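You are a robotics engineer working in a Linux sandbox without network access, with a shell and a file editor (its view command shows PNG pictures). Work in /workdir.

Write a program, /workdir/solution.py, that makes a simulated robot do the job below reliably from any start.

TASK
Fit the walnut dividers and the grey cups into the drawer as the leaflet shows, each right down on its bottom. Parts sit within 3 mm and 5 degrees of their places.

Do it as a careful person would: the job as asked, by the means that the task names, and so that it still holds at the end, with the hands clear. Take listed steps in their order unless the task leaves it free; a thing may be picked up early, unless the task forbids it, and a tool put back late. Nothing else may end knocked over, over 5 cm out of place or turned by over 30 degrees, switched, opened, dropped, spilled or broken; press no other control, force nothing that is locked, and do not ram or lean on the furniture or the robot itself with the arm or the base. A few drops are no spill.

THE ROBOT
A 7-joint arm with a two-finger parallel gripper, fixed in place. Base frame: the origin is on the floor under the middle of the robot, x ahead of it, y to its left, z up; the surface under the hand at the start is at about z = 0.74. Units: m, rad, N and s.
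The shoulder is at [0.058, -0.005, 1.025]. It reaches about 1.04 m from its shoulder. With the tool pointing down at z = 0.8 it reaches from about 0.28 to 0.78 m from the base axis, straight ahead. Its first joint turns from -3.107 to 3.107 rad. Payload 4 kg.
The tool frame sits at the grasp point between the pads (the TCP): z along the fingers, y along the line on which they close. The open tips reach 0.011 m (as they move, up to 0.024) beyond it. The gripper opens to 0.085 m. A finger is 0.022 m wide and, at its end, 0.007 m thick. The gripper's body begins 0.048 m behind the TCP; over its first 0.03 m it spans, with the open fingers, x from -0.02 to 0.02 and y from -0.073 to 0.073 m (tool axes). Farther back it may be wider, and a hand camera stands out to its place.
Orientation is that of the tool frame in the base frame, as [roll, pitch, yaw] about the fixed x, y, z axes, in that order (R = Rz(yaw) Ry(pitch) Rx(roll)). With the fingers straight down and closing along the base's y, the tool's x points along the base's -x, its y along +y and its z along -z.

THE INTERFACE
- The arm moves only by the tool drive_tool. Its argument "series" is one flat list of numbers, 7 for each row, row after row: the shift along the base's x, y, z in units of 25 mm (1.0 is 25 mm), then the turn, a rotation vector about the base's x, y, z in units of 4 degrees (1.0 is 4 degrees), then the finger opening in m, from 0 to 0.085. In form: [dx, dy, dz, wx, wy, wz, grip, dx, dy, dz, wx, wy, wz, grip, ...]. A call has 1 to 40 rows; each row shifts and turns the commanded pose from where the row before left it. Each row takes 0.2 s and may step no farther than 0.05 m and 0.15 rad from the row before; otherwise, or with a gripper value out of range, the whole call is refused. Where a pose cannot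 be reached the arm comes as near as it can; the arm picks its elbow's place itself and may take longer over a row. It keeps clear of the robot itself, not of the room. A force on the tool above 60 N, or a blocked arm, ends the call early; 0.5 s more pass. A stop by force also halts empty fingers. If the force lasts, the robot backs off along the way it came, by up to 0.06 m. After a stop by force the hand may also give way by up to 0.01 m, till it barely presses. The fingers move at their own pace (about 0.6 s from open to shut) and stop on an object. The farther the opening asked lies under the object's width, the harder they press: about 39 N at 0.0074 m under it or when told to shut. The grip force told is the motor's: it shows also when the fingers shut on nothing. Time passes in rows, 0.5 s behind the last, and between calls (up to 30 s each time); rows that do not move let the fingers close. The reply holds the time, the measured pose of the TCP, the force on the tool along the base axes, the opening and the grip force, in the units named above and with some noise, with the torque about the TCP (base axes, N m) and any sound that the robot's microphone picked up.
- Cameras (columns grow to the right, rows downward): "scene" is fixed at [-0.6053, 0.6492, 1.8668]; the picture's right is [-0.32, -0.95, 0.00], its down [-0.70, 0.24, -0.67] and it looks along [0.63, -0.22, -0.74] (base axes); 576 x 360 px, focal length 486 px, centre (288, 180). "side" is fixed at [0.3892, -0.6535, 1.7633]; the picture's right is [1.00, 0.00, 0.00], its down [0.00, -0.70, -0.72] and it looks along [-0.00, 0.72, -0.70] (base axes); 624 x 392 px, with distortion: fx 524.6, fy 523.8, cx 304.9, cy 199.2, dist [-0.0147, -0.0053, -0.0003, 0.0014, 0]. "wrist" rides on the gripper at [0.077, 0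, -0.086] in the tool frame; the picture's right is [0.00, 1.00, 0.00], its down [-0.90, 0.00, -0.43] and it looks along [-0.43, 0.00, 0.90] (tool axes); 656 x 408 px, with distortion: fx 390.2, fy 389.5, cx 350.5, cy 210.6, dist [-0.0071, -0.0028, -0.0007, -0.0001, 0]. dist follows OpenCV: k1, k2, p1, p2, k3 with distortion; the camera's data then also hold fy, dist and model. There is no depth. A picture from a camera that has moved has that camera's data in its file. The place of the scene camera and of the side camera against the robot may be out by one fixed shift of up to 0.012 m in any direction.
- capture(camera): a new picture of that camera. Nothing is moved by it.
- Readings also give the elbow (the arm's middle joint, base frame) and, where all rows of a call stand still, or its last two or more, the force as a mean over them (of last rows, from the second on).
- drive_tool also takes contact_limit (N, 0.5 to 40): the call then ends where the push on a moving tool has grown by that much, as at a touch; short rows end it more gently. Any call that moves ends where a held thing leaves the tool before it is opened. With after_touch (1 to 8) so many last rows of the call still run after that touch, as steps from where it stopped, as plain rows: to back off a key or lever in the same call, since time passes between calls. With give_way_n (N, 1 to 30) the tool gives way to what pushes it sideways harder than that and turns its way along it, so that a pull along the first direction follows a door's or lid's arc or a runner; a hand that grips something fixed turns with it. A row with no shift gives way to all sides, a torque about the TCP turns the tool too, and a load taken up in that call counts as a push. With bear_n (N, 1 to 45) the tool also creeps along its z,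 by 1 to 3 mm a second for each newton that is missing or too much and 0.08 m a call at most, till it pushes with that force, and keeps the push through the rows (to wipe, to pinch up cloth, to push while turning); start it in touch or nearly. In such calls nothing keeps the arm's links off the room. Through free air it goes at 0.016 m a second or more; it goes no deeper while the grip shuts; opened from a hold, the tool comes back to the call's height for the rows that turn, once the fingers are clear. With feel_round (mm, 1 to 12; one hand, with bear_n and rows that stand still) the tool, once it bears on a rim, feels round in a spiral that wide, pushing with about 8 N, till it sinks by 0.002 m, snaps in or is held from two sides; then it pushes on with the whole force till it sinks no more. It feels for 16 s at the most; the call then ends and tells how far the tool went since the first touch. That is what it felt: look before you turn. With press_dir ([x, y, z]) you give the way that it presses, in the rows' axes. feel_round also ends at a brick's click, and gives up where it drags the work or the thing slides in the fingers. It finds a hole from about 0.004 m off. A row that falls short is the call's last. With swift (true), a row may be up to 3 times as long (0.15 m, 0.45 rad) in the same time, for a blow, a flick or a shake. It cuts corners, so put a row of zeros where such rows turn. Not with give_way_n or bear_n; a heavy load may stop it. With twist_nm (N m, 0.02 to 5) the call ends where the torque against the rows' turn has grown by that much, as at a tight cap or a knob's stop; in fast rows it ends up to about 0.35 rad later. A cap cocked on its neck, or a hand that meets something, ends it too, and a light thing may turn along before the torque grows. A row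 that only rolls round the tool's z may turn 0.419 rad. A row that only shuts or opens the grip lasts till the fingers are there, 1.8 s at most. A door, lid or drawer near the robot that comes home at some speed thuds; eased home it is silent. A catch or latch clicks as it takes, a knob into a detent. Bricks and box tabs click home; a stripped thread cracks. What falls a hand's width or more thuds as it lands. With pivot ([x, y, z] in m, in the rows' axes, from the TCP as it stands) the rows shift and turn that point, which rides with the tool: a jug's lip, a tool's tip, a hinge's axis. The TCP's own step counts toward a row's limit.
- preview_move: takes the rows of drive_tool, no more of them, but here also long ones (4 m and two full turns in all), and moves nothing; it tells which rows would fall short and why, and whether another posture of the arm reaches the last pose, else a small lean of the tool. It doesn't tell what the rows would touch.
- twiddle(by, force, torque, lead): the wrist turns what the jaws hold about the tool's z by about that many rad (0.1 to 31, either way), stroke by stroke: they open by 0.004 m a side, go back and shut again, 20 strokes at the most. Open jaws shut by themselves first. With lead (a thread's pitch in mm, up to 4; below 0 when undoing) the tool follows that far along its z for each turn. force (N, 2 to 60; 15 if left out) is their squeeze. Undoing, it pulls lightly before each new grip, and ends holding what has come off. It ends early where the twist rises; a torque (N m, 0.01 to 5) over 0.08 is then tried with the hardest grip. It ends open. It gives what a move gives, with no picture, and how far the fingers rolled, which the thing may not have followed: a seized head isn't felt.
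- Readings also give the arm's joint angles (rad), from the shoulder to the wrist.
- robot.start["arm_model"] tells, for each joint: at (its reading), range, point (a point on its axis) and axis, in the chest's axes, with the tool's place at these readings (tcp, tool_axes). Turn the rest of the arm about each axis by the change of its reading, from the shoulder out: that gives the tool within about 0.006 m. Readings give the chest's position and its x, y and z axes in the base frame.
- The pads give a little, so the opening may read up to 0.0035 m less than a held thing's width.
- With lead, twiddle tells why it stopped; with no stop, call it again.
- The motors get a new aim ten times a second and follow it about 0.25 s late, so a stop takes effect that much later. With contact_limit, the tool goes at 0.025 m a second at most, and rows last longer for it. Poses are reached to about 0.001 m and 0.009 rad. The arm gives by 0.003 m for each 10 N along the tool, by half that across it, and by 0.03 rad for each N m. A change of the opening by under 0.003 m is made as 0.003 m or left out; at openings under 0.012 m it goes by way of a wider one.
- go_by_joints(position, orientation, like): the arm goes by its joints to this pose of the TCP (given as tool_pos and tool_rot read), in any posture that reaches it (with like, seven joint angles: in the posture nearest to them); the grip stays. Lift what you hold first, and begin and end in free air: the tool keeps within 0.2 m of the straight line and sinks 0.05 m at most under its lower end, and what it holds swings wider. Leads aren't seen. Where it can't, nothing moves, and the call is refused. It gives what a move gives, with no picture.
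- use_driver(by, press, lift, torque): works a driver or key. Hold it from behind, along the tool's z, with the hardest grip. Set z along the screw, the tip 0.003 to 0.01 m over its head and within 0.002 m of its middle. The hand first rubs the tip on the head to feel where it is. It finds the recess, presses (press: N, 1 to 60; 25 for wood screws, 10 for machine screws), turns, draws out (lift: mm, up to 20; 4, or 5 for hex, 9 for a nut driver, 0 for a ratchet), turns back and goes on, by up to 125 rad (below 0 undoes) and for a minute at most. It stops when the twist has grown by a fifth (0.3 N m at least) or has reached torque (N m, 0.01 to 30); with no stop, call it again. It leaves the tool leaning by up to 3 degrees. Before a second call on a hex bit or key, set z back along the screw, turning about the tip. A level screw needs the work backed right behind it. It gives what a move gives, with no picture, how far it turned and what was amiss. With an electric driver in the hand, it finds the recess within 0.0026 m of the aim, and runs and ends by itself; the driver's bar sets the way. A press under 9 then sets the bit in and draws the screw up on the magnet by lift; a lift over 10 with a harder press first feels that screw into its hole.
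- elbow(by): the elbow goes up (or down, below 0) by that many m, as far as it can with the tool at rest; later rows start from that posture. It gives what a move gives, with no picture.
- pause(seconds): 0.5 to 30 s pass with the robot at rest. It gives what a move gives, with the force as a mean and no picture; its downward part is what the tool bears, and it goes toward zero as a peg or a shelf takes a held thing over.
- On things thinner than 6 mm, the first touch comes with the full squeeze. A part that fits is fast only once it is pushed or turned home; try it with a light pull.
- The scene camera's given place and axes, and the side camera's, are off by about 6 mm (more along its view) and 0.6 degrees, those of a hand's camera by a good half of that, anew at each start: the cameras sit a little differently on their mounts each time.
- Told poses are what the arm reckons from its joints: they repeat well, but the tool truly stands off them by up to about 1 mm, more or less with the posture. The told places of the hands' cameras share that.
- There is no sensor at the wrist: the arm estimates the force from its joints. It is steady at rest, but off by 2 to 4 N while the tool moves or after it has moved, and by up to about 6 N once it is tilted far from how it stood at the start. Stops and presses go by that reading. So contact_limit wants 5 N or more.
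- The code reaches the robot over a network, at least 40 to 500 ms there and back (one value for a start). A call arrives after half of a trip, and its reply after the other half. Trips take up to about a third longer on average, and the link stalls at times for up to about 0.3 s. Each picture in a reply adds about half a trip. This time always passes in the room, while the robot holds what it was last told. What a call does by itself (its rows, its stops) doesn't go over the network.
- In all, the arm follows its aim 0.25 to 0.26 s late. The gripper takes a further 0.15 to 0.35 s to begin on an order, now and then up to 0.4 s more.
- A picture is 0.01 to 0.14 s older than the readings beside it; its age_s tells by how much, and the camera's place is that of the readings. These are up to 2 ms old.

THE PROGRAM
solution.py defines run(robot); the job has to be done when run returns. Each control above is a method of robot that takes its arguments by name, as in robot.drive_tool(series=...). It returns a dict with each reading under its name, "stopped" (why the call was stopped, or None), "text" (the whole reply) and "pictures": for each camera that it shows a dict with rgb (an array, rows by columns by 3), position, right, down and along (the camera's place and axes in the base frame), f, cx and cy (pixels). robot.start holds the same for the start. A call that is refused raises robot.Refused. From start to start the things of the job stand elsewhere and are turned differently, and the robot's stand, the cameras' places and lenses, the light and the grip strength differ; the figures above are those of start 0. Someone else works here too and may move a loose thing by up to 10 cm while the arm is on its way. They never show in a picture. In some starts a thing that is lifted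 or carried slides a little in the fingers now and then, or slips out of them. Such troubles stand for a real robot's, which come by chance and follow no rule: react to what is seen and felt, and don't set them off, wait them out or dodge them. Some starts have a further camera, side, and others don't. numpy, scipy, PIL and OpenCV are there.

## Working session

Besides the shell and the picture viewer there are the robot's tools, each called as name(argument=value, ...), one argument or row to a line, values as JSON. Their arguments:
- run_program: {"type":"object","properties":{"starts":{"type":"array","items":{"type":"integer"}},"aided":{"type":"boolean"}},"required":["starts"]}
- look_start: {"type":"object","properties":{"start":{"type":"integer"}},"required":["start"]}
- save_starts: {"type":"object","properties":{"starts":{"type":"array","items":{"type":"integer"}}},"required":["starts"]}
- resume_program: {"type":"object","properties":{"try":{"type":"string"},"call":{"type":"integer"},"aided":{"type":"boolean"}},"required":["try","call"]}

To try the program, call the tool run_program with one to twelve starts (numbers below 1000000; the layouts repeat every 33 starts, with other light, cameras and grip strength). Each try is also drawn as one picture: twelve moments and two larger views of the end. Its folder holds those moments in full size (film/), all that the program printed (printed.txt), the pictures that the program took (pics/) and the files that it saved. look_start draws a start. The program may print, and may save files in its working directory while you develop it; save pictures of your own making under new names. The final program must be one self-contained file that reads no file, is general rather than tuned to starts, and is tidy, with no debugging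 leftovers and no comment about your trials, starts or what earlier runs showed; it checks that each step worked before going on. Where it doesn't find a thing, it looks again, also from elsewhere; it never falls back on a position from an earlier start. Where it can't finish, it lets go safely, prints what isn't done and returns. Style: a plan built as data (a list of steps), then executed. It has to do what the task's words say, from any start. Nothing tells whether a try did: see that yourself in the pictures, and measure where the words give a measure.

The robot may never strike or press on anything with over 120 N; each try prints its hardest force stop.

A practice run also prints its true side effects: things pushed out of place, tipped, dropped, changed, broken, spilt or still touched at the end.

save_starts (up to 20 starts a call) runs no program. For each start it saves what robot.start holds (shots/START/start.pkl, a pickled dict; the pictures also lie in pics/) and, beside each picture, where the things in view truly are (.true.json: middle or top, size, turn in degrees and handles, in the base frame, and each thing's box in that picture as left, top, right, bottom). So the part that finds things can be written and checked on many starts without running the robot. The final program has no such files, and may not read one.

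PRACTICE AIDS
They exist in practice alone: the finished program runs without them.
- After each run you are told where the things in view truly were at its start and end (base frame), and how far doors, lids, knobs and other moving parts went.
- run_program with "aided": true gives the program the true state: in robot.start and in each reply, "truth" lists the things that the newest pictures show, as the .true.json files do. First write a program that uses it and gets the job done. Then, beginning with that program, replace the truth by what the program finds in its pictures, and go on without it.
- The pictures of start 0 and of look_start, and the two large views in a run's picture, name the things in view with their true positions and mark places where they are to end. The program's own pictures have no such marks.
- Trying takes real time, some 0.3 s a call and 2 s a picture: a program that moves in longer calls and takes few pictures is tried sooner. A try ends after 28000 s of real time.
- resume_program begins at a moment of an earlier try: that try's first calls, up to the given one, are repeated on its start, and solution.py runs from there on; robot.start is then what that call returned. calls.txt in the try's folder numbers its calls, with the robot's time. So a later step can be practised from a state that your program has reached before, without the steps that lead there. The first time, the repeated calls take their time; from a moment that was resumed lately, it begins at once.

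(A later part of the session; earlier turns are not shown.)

```bash
cd /workdir; ls; ls dev src; wc -l src/*; cat src/p1_model.py
```

```text
dev
pics
runs
shots
solution.py
src
src_024
src_026
src_028
src_031
src_032
start0
v
dev:
build.py
cal.pkl
calls.py
casts.npy
cl.sh
clean.py
common.py
ds.py
e1.py
e2.py
e3.py
e4.py
e5.py
ed.py
geo1.pkl
geo1.py
geo2.py
leafchk.py
lg.sh
lib0.py
lib1.py
plan.py
probe1.py
probe2.py
pv.py
rec.py
resume.py
rs.sh
show.py
sm.sh
sol.py
sol_old.py
strip.py
t1.py
t10.py
t11.py
t12.py
t13.py
t14.py
t15.py
t16.py
t17.py
t18.py
t19.py
t2.py
t20.py
t21.py
t22.py
t23.py
t24.py
t25.py
t26.py
t27.py
t28.py
t29.py
t3.py
t30.py
t31.py
t32.py
t33.py
t34.py
t35.py
t36.py
t37.py
t38.py
t39.py
t4.py
t40.py
t41.py
t42.py
t43.py
t44.py
t45.py
t46.py
t47.py
t48.py
t49.py
t5.py
t50.py
t51.py
t52.py
t53.py
t54.py
t55.py
t56.py
t6.py
t7.py
t8.py
t9.py
vis0.py
x1.py
xd1.py
xdrop.py
xl2.py

src:
p1_model.py
p2_vision.py
p3_arm.py
p4_job.py
  271 src/p1_model.py
  421 src/p2_vision.py
  184 src/p3_arm.py
  810 src/p4_job.py
 1686 total
"""Fits the walnut dividers and the grey cups into the drawer, as the leaflet shows.

Poses are 4 x 4 matrices in the base frame. The drawer's frame lies on the table under the middle
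of its hollow, with x toward the walnut front. A part's frame lies in the middle of its bottom,
with x along its length and y across the two faces that the fingers take.
"""
import re
from collections import namedtuple
from contextlib import suppress
from copy import copy

import cv2
import numpy as np
from numpy.linalg import inv, norm
from scipy.ndimage import binary_closing, label, map_coordinates, minimum_filter
from scipy.optimize import least_squares
from scipy.spatial import cKDTree
from scipy.spatial.transform import Rotation

MM = 0.001
DEG = np.pi / 180
RANDOM = np.random.default_rng(0)

# ---------------------------------------------------------------------------------- the plan

Step = namedtuple("Step", "panel kind x y turn")    # place in the drawer: mm, mm, degrees

PLAN = [
    Step(2, "long divider", 0, 34.5, 0),
    Step(2, "long divider", 0, -34.5, 0),
    Step(3, "crossbar", 132, 0, 90),
    Step(3, "crossbar", 66, 0, 90),
    Step(4, "short divider", 0, 0, 90),
    Step(4, "short divider", -132, 0, 90),
    Step(4, "short divider", -66, -69, 90),
    Step(5, "short divider", 0, 69, 90),
    Step(5, "short divider", -66, 69, 90),
    Step(5, "short divider", -132, 69, 90),
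    Step(6, "cup", 99, -69, 0),
    Step(6, "cup", 99, 69, 0),
    Step(6, "cup", 165, 0, 0),
]


# ------------------------------------------------------------------------------------- poses

def pose(x=0.0, y=0.0, z=0.0, yaw=0.0):
    return twist([x, y, z, 0, 0, yaw])


def twist(six):
    """The pose with this shift and this rotation vector."""
    T = np.eye(4)
    T[:3, :3] = Rotation.from_rotvec(six[3:]).as_matrix()
    T[:3, 3] = six[:3]
    return T


def untwist(T):
    return np.r_[T[:3, 3], Rotation.from_matrix(T[:3, :3]).as_rotvec()]


def pitched(angle):
    return twist([0, 0, 0, 0, angle, 0])


def rolled(angle):
    return twist([0, 0, 0, angle, 0, 0])


def about(pivot, change):
    """The motion that is this change in the pivot's frame."""
    return pivot @ change @ inv(pivot)


def raised(T, height):
    return pose(z=height) @ T


def carry(T, points):
    return np.asarray(points, float) @ T[:3, :3].T + T[:3, 3]


def yaw_of(T):
    return np.arctan2(T[1, 0], T[0, 0])


def levelled(T, z):
    return pose(*T[:2, 3], z, yaw_of(T))


def wrap(angle, period=2 * np.pi):
    return (angle + period / 2) % period - period / 2


def lattice(*axes):
    """All combinations of the given coordinates, one point a row."""
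    return np.stack(np.meshgrid(*axes, indexing="ij"), -1).reshape(-1, len(axes))


# ------------------------------------------------------------------------------------ shapes

class Solid:
    """A body of boxes less cut-outs, each given as x0, x1, y0, y1, z0, z1 in mm."""

    def __init__(self, boxes, cuts=()):
        boxes, cuts = (np.array(b, float).reshape(-1, 3, 2) * MM for b in (boxes, cuts))
        self.bounds = np.c_[boxes[:, :, 0].min(0), boxes[:, :, 1].max(0)]
        self.middle, self.size = self.bounds.mean(1), np.ptp(self.bounds, axis=1)
        planes = [np.unique(np.concatenate([boxes, cuts])[:, k].round(7)) for k in range(3)]
        middles = lattice(*[(p[1:] + p[:-1]) / 2 for p in planes])[:, None]
        within = [((middles > b[..., 0]) & (middles < b[..., 1])).all(2).any(1) for b in (boxes, cuts)]
        filled = (within[0] & ~within[1]).reshape([len(p) - 1 for p in planes])
        self.edges = np.array(list(self._edges(filled, planes)))
        self.boxes = np.array(list(self._boxes(filled, planes)))
        self.rim = self.edge_points(np.full(len(self.edges), 8))[0]

    @staticmethod
    def _edges(filled, planes):
        """Grid lines with one or three filled cells round them."""
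        for k in range(3):
            i, j = [a for a in range(3) if a != k]
            cells = np.pad(filled, 1).astype(int).transpose(i, j, k)
            around = [cells[:-1, :-1], cells[1:, :-1], cells[:-1, 1:], cells[1:, 1:]]
            pattern = sum(c << n for n, c in enumerate(around)) * (sum(around) % 2)
            for a, b in np.argwhere(pattern.any(2)):
                changes = np.flatnonzero(np.diff(pattern[a, b]))
                for first, last in zip(changes, changes[1:]):
                    if pattern[a, b, first + 1]:
                        edge = np.zeros((2, 3))
                        edge[:, i], edge[:, j], edge[:, k] = planes[i][a], planes[j][b], planes[k][[first, last]]
                        yield edge

    @staticmethod
    def _boxes(filled, planes):
        """Large boxes that together cover the filled cells."""
        left = filled.copy()
        while left.any():
            low = np.argwhere(left)[0]
            high = low + 1
            for k in (2, 1, 0):
                step = np.eye(3, dtype=int)[k]
                while high[k] < filled.shape[k] and filled[tuple(map(slice, low, high + step))].all():
                    high += step
            left[tuple(map(slice, low, high))] = False
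            yield [planes[k][[low[k], high[k]]] for k in range(3)]

    def joined(self, other, T):
        """This body together with another that stands square to it."""
        both = copy(self)
        both.edges = np.r_[self.edges, carry(T, other.edges)]
        both.boxes = np.r_[self.boxes, np.sort(carry(T, other.boxes.transpose(0, 2, 1)).transpose(0, 2, 1))]
        return both

    def turnings(self, group):
        """The turns about the body's middle that make up a symmetry group."""
        return np.array([about(pose(*self.middle), twist(np.r_[0, 0, 0, turn]))
                         for turn in Rotation.create_group(group).as_rotvec()])

    def surface(self, T, way):
        """Where a line that runs this way through the middle of the body at this pose enters its bounds."""
        return carry(T, self.middle) - way / max(2 * abs(way @ T[:3, :3]) / self.size)

    def edge_points(self, counts):
        """So many points on each edge, with their edge's direction and number."""
        spans = self.edges[:, 1] - self.edges[:, 0]
        edge = np.repeat(np.arange(len(counts)), counts)
        share = (np.arange(len(edge)) - (np.cumsum(counts) - counts)[edge] + 1) / (counts[edge] + 1)
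        return self.edges[edge, 0] + share[:, None] * spans[edge], spans[edge] / norm(spans[edge], axis=1)[:, None], edge

    def entry(self, eye, rays):
        """At what multiple of its length each ray from the eye first meets the body."""
        rays = np.where(abs(rays) < 1e-9, 1e-9, rays)
        first = np.full(len(rays), np.inf)
        for box in self.boxes:
            low, high = (box[:, 0] - eye) / rays, (box[:, 1] - eye) / rays
            enter, leave = np.minimum(low, high).max(1), np.maximum(low, high).min(1)
            first = np.where((enter < leave) & (leave > 0), np.minimum(first, enter), first)
        return first

    def hides(self, eye, points):
        return self.entry(eye, points - eye) < 1 - 0.2 * MM / norm(points - eye, axis=1)

    def distance(self, points):
        """From the nearest of the points to the body."""
        outside = np.maximum(self.boxes[:, :, 0] - points[:, None], points[:, None] - self.boxes[:, :, 1])
        return norm(np.maximum(outside, 0), axis=2).min()


TABLE_Z = 0.74
TABLE = Solid([(-900, 900, -600, 600, -40, 0)])
FLOOR, WALL, FRONT = 8.5 * MM, 68 * MM, 92 * MM       # heights on the drawer
PLATE = 44 * MM                                     # height of a divider
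BOARD = Solid([(206.7, 225.4, -123.1, 123.1, 0, 91.9)])    # the walnut front
DRAWER = Solid(
    [(-206.7, 206.7, -110.8, 110.8, 0, 68), BOARD.bounds.ravel() / MM],
    [(-195.1, 195.1, -99.1, 99.1, 8.5, 69)]
    + [(x - 3.75, x + 3.75, -102, 102, 8.5, 69) for x in (-132, -66, 0, 66, 132)]
    + [(-198.1, 198.1, y - 5.25, y + 5.25, 8.5, 69) for y in (-34.5, 34.5)])

# turns: the turns about z, in degrees, that leave the part looking the same
# foot: its height over the table while it waits; bites: how deep the fingers may take it, in mm
# match: the share of its edges that a picture has to show
Kind = namedtuple("Kind", "solid turns foot bites match", defaults=[0.62])
KINDS = {
    "long divider": Kind(Solid(
        [(-197.25, 197.25, -4.5, 4.5, 0, 44)],
        [(x - 3.75, x + 3.75, -5, 5, 22, 45) for x in (66, 132)]
        + [(x - 3.75, x + 3.75, y, y + 4, -1, 45) for x in (-132, -66, 0) for y in (-5.5, 1.5)]), (0,), 8 * MM, (25, 18)),
    "crossbar": Kind(Solid(
        [(-101.25, 101.25, -3, 3, 0, 44)],
        [(x - 5.25, x + 5.25, -4, 4, -1, 22) for x in (-34.5, 34.5)]), (0, 180), 8 * MM, (25, 18, 13, 9)),
    "short divider": Kind(Solid([(-32.25, 32.25, -3, 3, 0, 44)]), (0, 180), 8 * MM, (25, 18, 13, 9)),
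    "cup": Kind(Solid([(-28.4, 28.4, -28.4, 28.4, 0, 58)], [(-26, 26, -26, 26, 3, 59)]), (0, 90, 180, 270), 0, (24, 18, 13), 0.42),
}
Part = namedtuple("Part", "kind pose")
Block = namedtuple("Block", "solid slots count")


def slotted(x, y, slots, width, count):
    cuts = [(-x - 1, x + 1, slot - width / 2, slot + width / 2, 8, 23) for slot in slots]
    return Block(Solid([(-x, x, -y, y, 0, 22)], cuts), [pose(0, slot * MM, 8 * MM) for slot in slots], count)


BLOCKS = {                                          # in which the dividers wait
    "long divider": slotted(80, 36, (-20, 20), 10.5, 1),
    "short divider": slotted(25, 65, (-45, 0, 45), 7.5, 2),
    "crossbar": slotted(24, 38, (-21, 21), 7.5, 1),
}


def shapes(parts, catalogue=KINDS):
    return [(catalogue[part.kind].solid, part.pose) for part in parts]


def gap(points, bodies):
    return min(solid.distance(carry(inv(T), points)) for solid, T in bodies)


SHOULDER = np.array([0.06, 0.0, 1.025])
UPPER_ARM, FOREARM = 0.421, 0.314
WRIST = (0, 0, -0.3095)                              # in the tool frame
FINGERS_DOWN = rolled(np.pi)                         # the camera is on the side of +x
WIDE_OPEN = 0.085


def tip_reach(opening):
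    """How far the finger tips stand out beyond the TCP."""
    return np.interp(opening, [0, 0.02, 0.04, 0.057, 0.07, 0.085], [24, 23.5, 22, 19, 16, 11]) * MM


def finger_boxes(opening):
    """Boxes round the pad, the link and the knuckle of each finger, in the tool frame."""
    y, z = opening / 2 / MM, tip_reach(opening) / MM
    one = np.array([(-11, 11, y, y + 7, z - 38, z), (-9, 9, y, y + 13, z - 50, z - 8),
                    (-14, 14, y, y + 22, z - 62, z - 44), (-14, 14, y + 15, y + 38, z - 80, z - 47)])
    other = one[:, [0, 1, 3, 2, 4, 5]] * (1, 1, -1, -1, 1, 1)
    return np.r_[one, other].reshape(-1, 3, 2) * MM


def hand_points(opening):
    """Points all over the outside of the fingers, the gripper's body and the camera, in the tool frame."""
    y, z = opening / 2 / MM, tip_reach(opening) / MM
    side = np.array([(11, y, z), (11, y + 7, z), (11, y + 8, z - 20), (13, y + 14, z - 37), (14, y + 29, z - 45),
                     (14, 58 + 0.35 * y, z - 82), (38, 62 + 0.25 * y, -100), (45, 45, -170)])
    side = np.concatenate([np.linspace(a, b, 6, endpoint=False) for a, b in zip(side, side[1:])])
    fingers = (side * lattice((-1, 0, 1), (-1, 1), (1,))[:, None]).reshape(-1, 3)
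    palm = lattice((-20, 20), np.linspace(-y - 10, y + 10, 5), np.linspace(z - 42, -80, 7))
    body = lattice((-38, 38), (-22, 0, 22), np.arange(-330, -80, 15))
    camera = np.r_[lattice(np.arange(45, 101, 11), np.linspace(-35, 35, 7), [-72]), lattice([100], (-35, 0, 35), (-100, -130))]
    return np.r_[fingers, palm, body, camera] * MM
```

```bash
cd /workdir; cat src/p2_vision.py
```

```text
# ---------------------------------------------------------------------------------- pictures

def ramp(values, low, high):
    return np.clip((values - low) / (high - low), 0, 1).astype(np.float32)


def camera_pose(picture):
    T = pose(*picture["position"])
    T[:3, :3] = Rotation.from_matrix(np.c_[picture["right"], picture["down"], picture["along"]]).as_matrix()
    return T


class View:
    """A picture with its camera. For the hand camera, the fingers are masked out."""

    def __init__(self, picture, tool=None, mount=None, opening=None):
        self.image = cv2.GaussianBlur(np.asarray(picture["rgb"], np.float32), (0, 0), 0.7)
        self.camera = camera_pose(picture) if tool is None else tool @ mount
        self.focal = np.array([picture["f"], picture.get("fy", picture["f"])])
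        self.centre = np.array([picture["cx"], picture["cy"]]) - 0.5
        self.lens = np.asarray(picture.get("dist", np.zeros(5)), float)
        self.tool, self.opening = tool, opening
        self.free = np.ones(self.image.shape[:2], np.uint8)
        if tool is not None:
            for box in finger_boxes(opening):
                outline = cv2.convexHull(self.project(carry(tool, lattice(*box))).round().astype(np.int32))
                cv2.fillConvexPoly(self.free, outline, 0)
        self.free = cv2.erode(self.free, np.ones((9, 9), np.uint8), borderValue=0)

    def project(self, points):
        seen = carry(inv(self.camera), points)
        x, y = np.clip(seen[:, :2] / np.maximum(seen[:, 2:], MM), -2, 2).T
        k1, k2, p1, p2, k3 = self.lens
        r = np.minimum(x * x + y * y, 2)
        bend = 1 + r * (k1 + r * (k2 + r * k3))
        return self.centre + self.focal * np.c_[x * bend + 2 * p1 * x * y + p2 * (r + 2 * x * x),
                                                y * bend + 2 * p2 * x * y + p1 * (r + 2 * y * y)]

    def shows(self, points, bodies=()):
        """Which of the points are in the picture, behind neither a finger nor one of the bodies."""
        shown = self.read(self.free, points) > 0
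        for solid, T in bodies:
            shown[shown] = ~solid.hides(carry(inv(T), self.camera[:3, 3]), carry(inv(T), points[shown]))
        return shown

    def rays(self):
        """The directions of every fourth pixel, rows by columns by 3."""
        rows, columns = (np.arange(1.5, size, 4) for size in self.free.shape)
        matrix = np.r_[np.c_[np.diag(self.focal), self.centre], [[0, 0, 1]]]
        flat = cv2.undistortPoints(lattice(rows, columns)[:, None, ::-1].copy(), matrix, self.lens)[:, 0]
        rays = np.c_[flat, np.ones(len(flat))] @ self.camera[:3, :3].T
        return (rays / norm(rays, axis=1)[:, None]).reshape(len(rows), -1, 3)

    def ranges(self, bodies):
        """How far those rays run before they meet one of the bodies."""
        rays = self.rays()
        hits = [solid.entry(carry(inv(T), self.camera[:3, 3]), rays.reshape(-1, 3) @ T[:3, :3]) for solid, T in bodies]
        return np.min(hits + [np.full(rays[..., 0].size, 9.0)], axis=0).reshape(rays.shape[:2])

    def read(self, layer, points):
        pixels = (self.project(points) + 0.5) * layer.shape[1] / self.free.shape[1]
        pixels = np.clip(pixels.astype(int), 0, np.array(layer.shape[1::-1]) - 1)
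        return layer[pixels[:, 1], pixels[:, 0]]

    def layer(self, name):
        """How much each pixel looks like walnut, pale wood or the dark inside of a cup: 0 to 1."""
        logs = np.log(self.image + 6)
        red, yellow, light = logs[..., 0] - logs[..., 1], logs[..., 1] - logs[..., 2], self.image[..., 1]
        grey = (abs(red) < 0.22) & (-0.3 < yellow) & (yellow < 0.17) & (light > 90)
        if grey.mean() > 0.05:                      # whatever the cast, wood is yellower than the table
            grey &= yellow < np.percentile(yellow[grey], 20) + 0.08
            red, yellow = red - np.median(red[grey]), yellow - np.median(yellow[grey])
            light = light / np.percentile(light[grey], 30)
        else:
            light = light / 160
        walnut = ramp(red - 0.45 * yellow, 0.05, 0.13) * ramp(yellow, 0.0, 0.08)
        return {"walnut": walnut, "walnut top": walnut * ramp(light, -0.6, 0.8),
                "pale": ramp(yellow, 0.04, 0.12) * ramp(red, -0.04, 0.0) * (1 - walnut),
                "dark": ramp(light, 0.75, 0.3) * ramp(red, 0.16, 0.08) * ramp(yellow, 0.2, 0.1)}[name]

    def edge_offsets(self, pixels, normals, reach):
        """How far along its normal the nearest clear edge is from each pixel, and its contrast."""
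        steps = np.arange(-reach - 1, reach + 1.25, 0.5)
        profile = 0
        for aside in (-1.5, 0, 1.5):
            at = (pixels + aside * normals[:, ::-1] * (1, -1))[:, None] + steps[:, None] * normals[:, None]
            profile = profile + cv2.remap(self.image, at.astype(np.float32), None, cv2.INTER_CUBIC,
                                          borderMode=cv2.BORDER_REPLICATE) / 3
        slope = norm(profile[:, 2:] - profile[:, :-2], axis=2)
        before, here, after, steps = slope[:, :-2], slope[:, 1:-1], slope[:, 2:], steps[2:-2]
        peaks = here * ((here >= before) & (here > after))
        best = np.arange(len(pixels)), (np.sqrt(peaks) * np.exp(-(steps / reach) ** 2)).argmax(1)
        fine = 0.25 * (before - after)[best] / np.minimum((before - 2 * here + after)[best], -1e-6)
        return steps[best[1]] + np.clip(fine, -0.5, 0.5), peaks[best]


# ---------------------------------------------------------------- fitting shapes to pictures

Fit = namedtuple("Fit", "pose match count information")


def outline(view, solid, T, others=()):
    """The visible edge points of a body, with their pixels, normals and edge numbers."""
    ends = view.project(carry(T, solid.edges.reshape(-1, 3))).reshape(-1, 2, 2)
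    lengths = norm(ends[:, 1] - ends[:, 0], axis=1)
    points, along, edge = solid.edge_points(np.clip(lengths / 3.5, 0, 30 + lengths / 10).astype(int))
    shown = view.shows(carry(T, points), [(solid, T), *others])
    points, along, edge = points[shown], along[shown], edge[shown]
    pixels = view.project(carry(T, points))
    ahead = view.project(carry(T, points + along * MM)) - pixels
    normals = ahead[:, ::-1] * (-1, 1) / np.maximum(norm(ahead, axis=1), 1e-9)[:, None]

    eye = carry(inv(T), view.camera[:3, 3])
    aside = np.cross(points - eye, along)
    aside *= 0.02 * MM / np.maximum(norm(aside, axis=1), 1e-9)[:, None]
    outer = ~(solid.hides(eye, eye + 3 * (points + aside - eye)) & solid.hides(eye, eye + 3 * (points - aside - eye)))
    clear = np.ones(len(points), bool)
    a, b = cKDTree(pixels).query_pairs(4, output_type="ndarray").T
    gaps = abs(((pixels[a] - pixels[b]) * normals[a]).sum(1))
    crowded = (edge[a] != edge[b]) & (abs((normals[a] * normals[b]).sum(1)) > 0.8) & (0.3 < gaps) & (gaps < 3)
    for one, other in ((a, b), (b, a)):
        clear[one[crowded & (outer[other] | ~outer[one])]] = False
    return points[clear], pixels[clear], normals[clear], edge[clear]


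def fit(views, solid, guess, doubt, others=(), reaches=(6, 4, 3, 2, 2), start=None, pivot=np.eye(4)):
    """Moves a body till its edges lie on the pictures' edges.

    doubt: how far the guess may be off along and about the axes of the body's pivot, in mm and degrees.
    The match is the share of the visible edges that have an edge of the picture on them.
    """
    prior = np.diag((np.array(doubt) * np.repeat([MM, DEG], 3)) ** -2.0)
    placed = lambda six: guess @ about(pivot, twist(six))
    six = np.zeros(6) if start is None else untwist(inv(guess @ pivot) @ start @ pivot)
    match, count, information = 0.0, 0, np.zeros((6, 6))
    for reach in reaches:
        slopes, gaps, weights, edges = [], [], [], []
        for number, view in enumerate(views):
            points, pixels, normals, edge = outline(view, solid, placed(six), others)
            if len(points):
                offsets, contrast = view.edge_offsets(pixels, normals, reach)
                moved = [view.project(carry(placed(six + d), points)) for d in 1e-5 * np.eye(6)]
                slopes.append(np.stack([((m - pixels) * normals).sum(1) / 1e-5 for m in moved], 1))
                gaps.append(offsets)
                weights.append(ramp(contrast, 2.5, 9))
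                edges.append(edge + number * len(solid.edges))
        if not slopes:
            return Fit(guess, 0.0, 0, information)
        slopes, gaps, weights, edges = map(np.concatenate, (slopes, gaps, weights, edges))
        members = np.unique(edges)[:, None] == edges
        both, step = np.c_[slopes, gaps], np.zeros(6)
        for width in np.array([1.5, 1, 0.7, 0.5, 0.5, 0.5]) * reach / 1.3:
            # Each point is off by its own noise, and each edge as a whole by its bevel and blur.
            trust = weights / (1 + ((gaps - slopes @ step) / width) ** 2) ** 2 / 0.5 ** 2
            sums = (members * trust) @ both
            normal = (both.T * trust) @ both - (sums.T / (members @ trust + 0.25 ** -2)) @ sums
            information = normal[:6, :6]
            step = np.linalg.solve(information + prior, normal[:6, 6] - prior @ six)
        six = six + step
        match = np.average((abs(gaps - slopes @ step) < 1) & (weights > 0.15), weights=np.bincount(edges)[edges] ** -0.5)
        count = len(gaps)
    return Fit(placed(six), float(match), count, information)


def search(views, solid, guess, doubt, others=(), span=6 * MM, pivot=np.eye(4)):
    """The best of several fits that start from places round the guess."""
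    trials = [fit(views, solid, guess, doubt, others, (7, 5, 3), guess @ pose(x, y), pivot)
              for x, y in lattice((0, -span, span), (0, -span, span))]
    return fit(views, solid, guess, doubt, others, (3, 2, 2), max(trials, key=lambda f: f.match).pose, pivot)


def calibrate(views, fits):
    """The correction to the camera's seat on the hand, and the drawer's pose, from the drawer seen from several sides."""
    def misfit(x):
        drawer = fits[0].pose @ twist(x[6:])
        terms = [x[:6] / np.repeat([5 * MM, 0.5 * DEG], 3), drawer[2, :2] / (0.05 * DEG),
                 [(drawer[2, 3] - TABLE_Z) / (0.7 * MM)]]
        for view, found in zip(views, fits):
            in_camera = inv(view.camera) @ found.pose
            own = inv(found.information + np.eye(6))
            move = np.stack([untwist(about(in_camera, twist(d))) / 1e-6 for d in 1e-6 * np.eye(6)], 1)
            spread = move @ own @ move.T + np.diag(np.repeat([0.4 * MM, 0.05 * DEG], 3) ** 2)
            error = untwist(inv(view.camera @ twist(x[:6])) @ drawer @ inv(in_camera))
            terms.append(np.linalg.solve(np.linalg.cholesky(spread), error))
        return np.concatenate(terms)

    x = least_squares(misfit, np.zeros(12), x_scale=MM, loss="soft_l1", f_scale=2).x
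    return twist(x[:6]), fits[0].pose @ twist(x[6:])


# ----------------------------------------------------------------------- searching the table

class Chart:
    """A map of the table from above, on which several views are laid over each other."""

    def __init__(self, views, frame, xs, ys, cell):
        self.views, self.frame, self.cell = views, frame, cell
        self.xs, self.ys = np.arange(*xs, cell), np.arange(*ys, cell)

    def agreed(self, name, height, bodies=(), least=2):
        """The lowest value that any view has of each point at this height; 0 where too few views show it."""
        points = carry(self.frame, lattice(self.xs, self.ys, [height]))
        lowest, counts = np.ones(len(points), np.float32), np.zeros(len(points), int)
        for view in self.views:
            shown = view.shows(points, bodies)
            lowest[shown] = np.minimum(lowest[shown], view.read(view.layer(name), points[shown]))
            counts += shown
        return (lowest * (counts >= least)).reshape(len(self.xs), len(self.ys))

    def sample(self, layer, points):
        cells = (carry(inv(self.frame), points)[:, :2] - (self.xs[0], self.ys[0])) / self.cell
        return map_coordinates(layer, cells.T, order=1)

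    def score(self, layer, patches, yaw):
        """At each cell, the weighted sum of the layer's means over patches (weight, boxes in mm)."""
        half = int(max(np.hypot(*np.abs(np.reshape(b, (2, 2))).max(1)) for _, boxes in patches for b in boxes)
                   * MM / self.cell) + 1
        offsets = np.arange(-half, half + 1) * self.cell / MM
        x, y = carry(pose(yaw=-yaw), lattice(offsets, offsets, [0])).T[:2]
        soft = self.cell / MM
        kernel = 0
        for weight, boxes in patches:
            cover = sum(ramp(np.minimum.reduce([x - x0, x1 - x, y - y0, y1 - y]), -soft / 2, soft / 2)
                        for x0, x1, y0, y1 in boxes)
            kernel = kernel + weight * cover / cover.sum()
        return cv2.filter2D(layer, -1, kernel.reshape(len(offsets), -1), borderType=cv2.BORDER_CONSTANT)

    def peaks(self, terms, yaws, least, apart):
        """Score and pose of the places where the (layer, patches) terms add up best."""
        best, turn = np.full((len(self.xs), len(self.ys)), -9, np.float32), 0
        for yaw in yaws:
            total = sum(self.score(layer, patches, yaw) for layer, patches in terms)
            best, turn = np.maximum(best, total), np.where(total > best, yaw, turn)
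        found = []
        while best.max() > least and len(found) < 100:
            i, j = np.unravel_index(best.argmax(), best.shape)
            found.append((best[i, j], self.frame @ pose(self.xs[i], self.ys[j], 0, turn[i, j])))
            best[np.hypot(self.xs[:, None] - self.xs[i], self.ys - self.ys[j]) < apart] = -9
        return found


def frame_boxes(x, y, width):
    """The four sides of a rectangle's border, from its inner half-sizes."""
    return [(-x, x, y, y + width), (-x, x, -y - width, -y), (x, x + width, -y, y), (-x - width, -x, -y, y)]


def spot_drawer(views):
    """The rough pose of the best match for a pale rim with a walnut front, or None."""
    chart = Chart(views, pose(z=TABLE_Z), (-0.3, 1.0), (-0.9, 0.9), 5 * MM)
    rim = [(1, frame_boxes(195, 99, 12)), (-1, [(-140, 140, -45, 45)]), (-0.5, frame_boxes(213, 117, 10))]
    front = [(0.7, [(207, 226, -120, 120)]), (-0.3, [(232, 245, -120, 120)])]
    terms = [(chart.agreed("pale", WALL, least=1), rim), (chart.agreed("walnut", FRONT - 5 * MM, least=1), front)]
    found = chart.peaks(terms, np.arange(0, 360, 3) * DEG, 0.5, 0.2)
    return next((T for _, T in found if 0.25 < norm(T[:2, 3] - SHOULDER[:2]) < 0.8), None)


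def trace(chart, layer, T, least):
    """Pose and length of the straight strip of a layer that runs through about this pose."""
    along, strips = np.arange(-200, 201) * 2 * MM, []
    for turn in np.arange(-7, 7.1, 0.5) * DEG:
        line = T @ pose(yaw=turn)
        profile = chart.sample(layer, carry(line, lattice(along, (-MM, MM), [0]))).reshape(-1, 2).mean(1)
        pieces, _ = label(binary_closing(profile > least, np.ones(7)))
        piece = (pieces == pieces[200]) & (pieces > 0)
        if piece.any():
            strips.append((profile[piece].sum(), line @ pose(along[piece].mean()), np.ptp(along[piece])))
    return max(strips, key=lambda strip: strip[0], default=(0, T, 0))[1:]


def notch_tone(views, T, bodies=()):
    """How solid a long divider at this pose looks where its notches should be. Its grooves leave a bright web."""
    points = carry(T, lattice((65, 67, 131, 133), *([(-1, 0, 1), [44]] if T[2, 2] > 0.9 else [[0], (30, 34, 38, 42)])) * MM)
    return np.concatenate([[1]] + [v.read(v.layer("walnut top"), points)[v.shows(points, bodies)] for v in views]).mean()


def corner_tone(views, solid, T, bodies):
    """How much like walnut the least likely corner of a standing divider looks. Its long edges don't tell a shift along them."""
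    corners = solid.middle + lattice((-1, 1), [0], (-1, 1)) * (solid.size / 2 - 3 * MM)
    patches = [carry(T, corner + lattice((-MM, MM), (-MM, 0, MM), [0])) for corner in corners]
    return min((view.read(view.layer("walnut"), points).mean() for view in views for points in patches
                if view.shows(points, bodies).all()), default=1)


def hollowness(views, T, bodies=()):
    """How clearly a cup at this pose shows slanting inner edges where its mouth should be: about 1 if that is out of sight."""
    points, values = carry(T, lattice(np.arange(-23.5, 24), np.arange(-23.5, 24), [58]) * MM), []
    for view in views:
        ray = view.camera[:3, 3] - points.mean(0)
        facing = ray @ T[:3, 2] / norm(ray)
        if facing > 0.15 and view.shows(points, bodies).mean() > 0.9:
            shades = np.log(view.read(view.image, points).mean(1) + 6).reshape(8, 6, 8, 6).mean((1, 3))
            values.append((shades - shades.mean(0) - shades.mean(1)[:, None]).std() * facing / 0.018)
    return max(values, default=1)


def nearest_views(views, solid, T):
    corners = carry(T, lattice(*solid.bounds))
    return sorted(views, key=lambda v: norm(v.camera[:3, 3] - T[:3, 3]) - v.shows(corners).sum())[:3]


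def surroundings(views, drawer):
    """A chart of the table, and which of its cells lie outside the drawer."""
    chart = Chart(views, drawer, (-0.7, 0.64), (-0.22, 0.4), 2 * MM)
    x, y = chart.xs[:, None], chart.ys
    return chart, (abs(x - 0.012) > 0.224) | (abs(y) > 0.114 + 0.018 * (x > 0.19))


def spot_parts(views, drawer):
    """The dividers and cups that stand round the drawer, the surest first."""
    chart, outside = surroundings(views, drawer)
    tops, hollows = chart.agreed("walnut top", 8 * MM + PLATE) * outside, chart.agreed("dark", 56 * MM) * outside
    ridge = [(1, [(-28, 28, -2, 2)]), (-1, [(-28, 28, 8, 12), (-28, 28, -12, -8)])]
    square = [(1, [(-24, 24, -24, 24)]), (-1, frame_boxes(30, 30, 6))]
    rough = [Part("cup", T) for _, T in chart.peaks([(hollows, square)], np.arange(0, 90, 3) * DEG, 0.45, 0.05)]
    for score, T in chart.peaks([(tops, ridge)], np.arange(0, 180, 5) * DEG, 0.12, 0.025):
        if all(KINDS[p.kind].solid.distance(carry(inv(p.pose), T[None, :3, 3] + [0, 0, 0.02])) > 0.012 for p in rough):
            T, length = trace(chart, tops, T, 0.3 * score)
            rough += [Part(name, raised(T, kind.foot)) for name, kind in KINDS.items()
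                      if name != "cup" and abs(length - kind.solid.size[0]) < 20 * MM]
    found = []
    for part in rough:
        solid = KINDS[part.kind].solid
        others = [(DRAWER, drawer)] + shapes(p for p in rough if p is not part)
        near = nearest_views(views, solid, part.pose)
        best = fit(near, solid, part.pose, (4, 3, 0.5, 0.2, 0.2, 3), others, (5, 4, 3, 2, 2))
        if best.match > (0.35 if part.kind == "cup" else 0.6) and in_work_area(best.pose[:3, 3], drawer):
            ways = best.pose @ solid.turnings("C2" if part.kind == "long divider" else "C1")
            found.append((best.match, Part(part.kind, min(ways, key=lambda T: notch_tone(near, T)))))
            note("    spot", part.kind, best.match, carry(inv(drawer), best.pose[:3, 3])[:2] / MM)
    return [part for _, part in sorted(found, key=lambda one: -one[0])]


def spot_blocks(views, drawer, parts):
    """The slotted blocks, each named after the dividers that it takes."""
    chart, outside = surroundings(views, drawer)
    tops, found = chart.agreed("pale", 22 * MM, shapes(parts), 1) * outside, []
    for name, (solid, _, count) in BLOCKS.items():
        x, y = solid.bounds[:2, 1] / MM
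        patches = [(1, [(-x, x, -y, y)]), (-1, frame_boxes(x + 2, y + 2, 8))]
        fits = [fit(nearest_views(views, solid, T), solid, T, (5, 5, 0.3, 0.1, 0.1, 4),
                    [(DRAWER, drawer)] + shapes(parts), (7, 5, 4, 3, 2, 2))
                for _, T in chart.peaks([(tops, patches)], np.arange(0, 180, 4) * DEG, 0.3, 0.06)[:8]
                if all(norm(T[:2, 3] - block.pose[:2, 3]) > 0.065 for block in found)]
        found += [Part(name, f.pose) for f in sorted(fits, key=lambda f: -f.match)[:count] if f.match > 0.6]
    return found


def in_work_area(points, drawer):
    """Which points lie round the drawer, short of the leaflet that stands behind it."""
    x, y, _ = np.moveaxis(carry(inv(drawer), points), -1, 0)
    return (abs(x) < 0.63) & (-0.17 < y) & (y < np.where(abs(x) < 0.34, 0.3, 0.37))


def spot_fallen(views, drawer, name, bodies, alike, hint=None):
    """The fit of a part that lies or leans anyhow, or None.

    Its silhouette has to cover the pixels of its colour that the bodies of like colour leave unexplained.
    """
    solid, maps, strays = KINDS[name].solid, [], []
    for view in views:
        eye, rays = view.camera[:3, 3], view.rays()
        inside = in_work_area(eye + rays * (TABLE_Z - eye[2]) / rays[..., 2:], drawer)
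        colour, free = (cv2.resize(layer.astype(np.float32), rays.shape[1::-1], interpolation=cv2.INTER_AREA)
                        for layer in (view.layer("dark" if name == "cup" else "walnut"), view.free))
        unexplained = inside & (minimum_filter(view.ranges(alike), 3) > 2)
        value = np.minimum(2 * colour - 1, unexplained) * (free > 0.99)
        maps.append((view, value, view.ranges(bodies)))
        spots = rays[minimum_filter(value, 2) > 0.3]
        if len(spots):
            pairs = spots[RANDOM.integers(len(spots), size=(len(spots) // 2 + 100, 2))]
            strays.append(eye + pairs * (TABLE_Z + RANDOM.uniform(0, 0.07, (len(pairs), 1, 1)) - eye[2]) / pairs[..., 2:])
    if not strays:
        return None

    faces = np.eye(3)[RANDOM.choice(3, 300, p=1 / solid.size / sum(1 / solid.size))] * RANDOM.choice((-1, 1), (300, 1))
    skin = np.where(faces, faces / 2, RANDOM.uniform(-0.5, 0.5, faces.shape)) * solid.size

    def cover(middles, turns):
        points, normals = (np.einsum("nij,mj->nmi", turns.as_matrix(), v) for v in (skin, faces))
        points = points + middles[:, None]
        total = -10.0 * (points[..., 2] < TABLE_Z - 2 * MM).sum(1)
        for view, value, ranges in maps:
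            near = view.shows(middles) | view.shows(points[:, 0])
            rays, flat = view.camera[:3, 3] - points[near], points[near].reshape(-1, 3)
            lengths = norm(rays, axis=2)
            facing = np.maximum((rays * normals[near]).sum(2), 0) / lengths
            shown = lengths < view.read(ranges, flat).reshape(lengths.shape) + 3 * MM
            if name == "cup":                       # only its upright sides are darker than the table
                facing *= 1 - abs(normals[near, :, 2])
            total[near] += (facing * shown * view.read(value, flat).reshape(lengths.shape)).sum(1)
        return total

    pairs = RANDOM.permutation(np.concatenate(strays))[:3000]
    middles, along = pairs.mean(1), pairs[:, 1] - pairs[:, 0]
    turns = Rotation.from_euler("xz", np.c_[RANDOM.uniform(0, np.pi, len(pairs)), np.arctan2(along[:, 1], along[:, 0])])
    for spread in np.geomspace(1, 0.06, 30):
        best = np.resize(np.argsort(-cover(middles, turns))[:60], 420)
        steps = spread * RANDOM.normal(size=(420, 6)) * (np.arange(420) >= 60)[:, None] * RANDOM.random((420, 1))
        middles = middles[best] + turns[best].apply(steps[:, :3] * (0.01 + 0.1 * solid.size))
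        turns = turns[best] * Rotation.from_rotvec(steps[:, 3:] * 0.03 / solid.size[[2, 0, 0]])

    centre, flips = pose(*solid.middle), solid.turnings("T" if name == "cup" else "D2")
    nudges = {"long divider": [pose(x * MM) for x in (0, -10, 10, -20, 20)],
              "short divider": [pose(x * MM, 0, z * MM) @ pitched(turn * DEG)
                                for x, z, turn in lattice((0, -10, 10), (0, -10, 10), (0, 45, 90, 135))]}
    guesses = [twist(np.r_[middles[0], turns[0].as_rotvec()]) @ nudge @ inv(centre) @ flip
               for flip in flips[:1 if name == "short divider" else None] for nudge in nudges.get(name, [np.eye(4)])]
    near = nearest_views(views, solid, guesses[0])
    fits = [fit(near, solid, guess, (4, 4, 4, 8, 4, 4), bodies, (7, 5, 3, 2), pivot=centre)
            for guess in guesses + [hint] * (hint is not None)]
    best = max(fits, key=lambda f: f.match * f.count ** 0.5).pose
    ways = [T for T in best @ flips if T[2, 2] > -0.9]
    if name == "long divider":
        best = min(ways, key=lambda T: notch_tone(near, T, bodies))
    if name == "cup":                               # where the mouth is in doubt, not the same face is tried each time
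        best = max(ways, key=lambda T: hollowness(near, T, bodies) * RANDOM.uniform(0.7, 1))
    found = fit(near, solid, best, (4, 4, 4, 8, 4, 4), bodies, (3, 2, 2), pivot=centre)
    note("fallen", name, found.match, found.count, cover(middles[:1], turns[:1]), untwist(inv(drawer) @ found.pose @ centre) / U)
    return found
```

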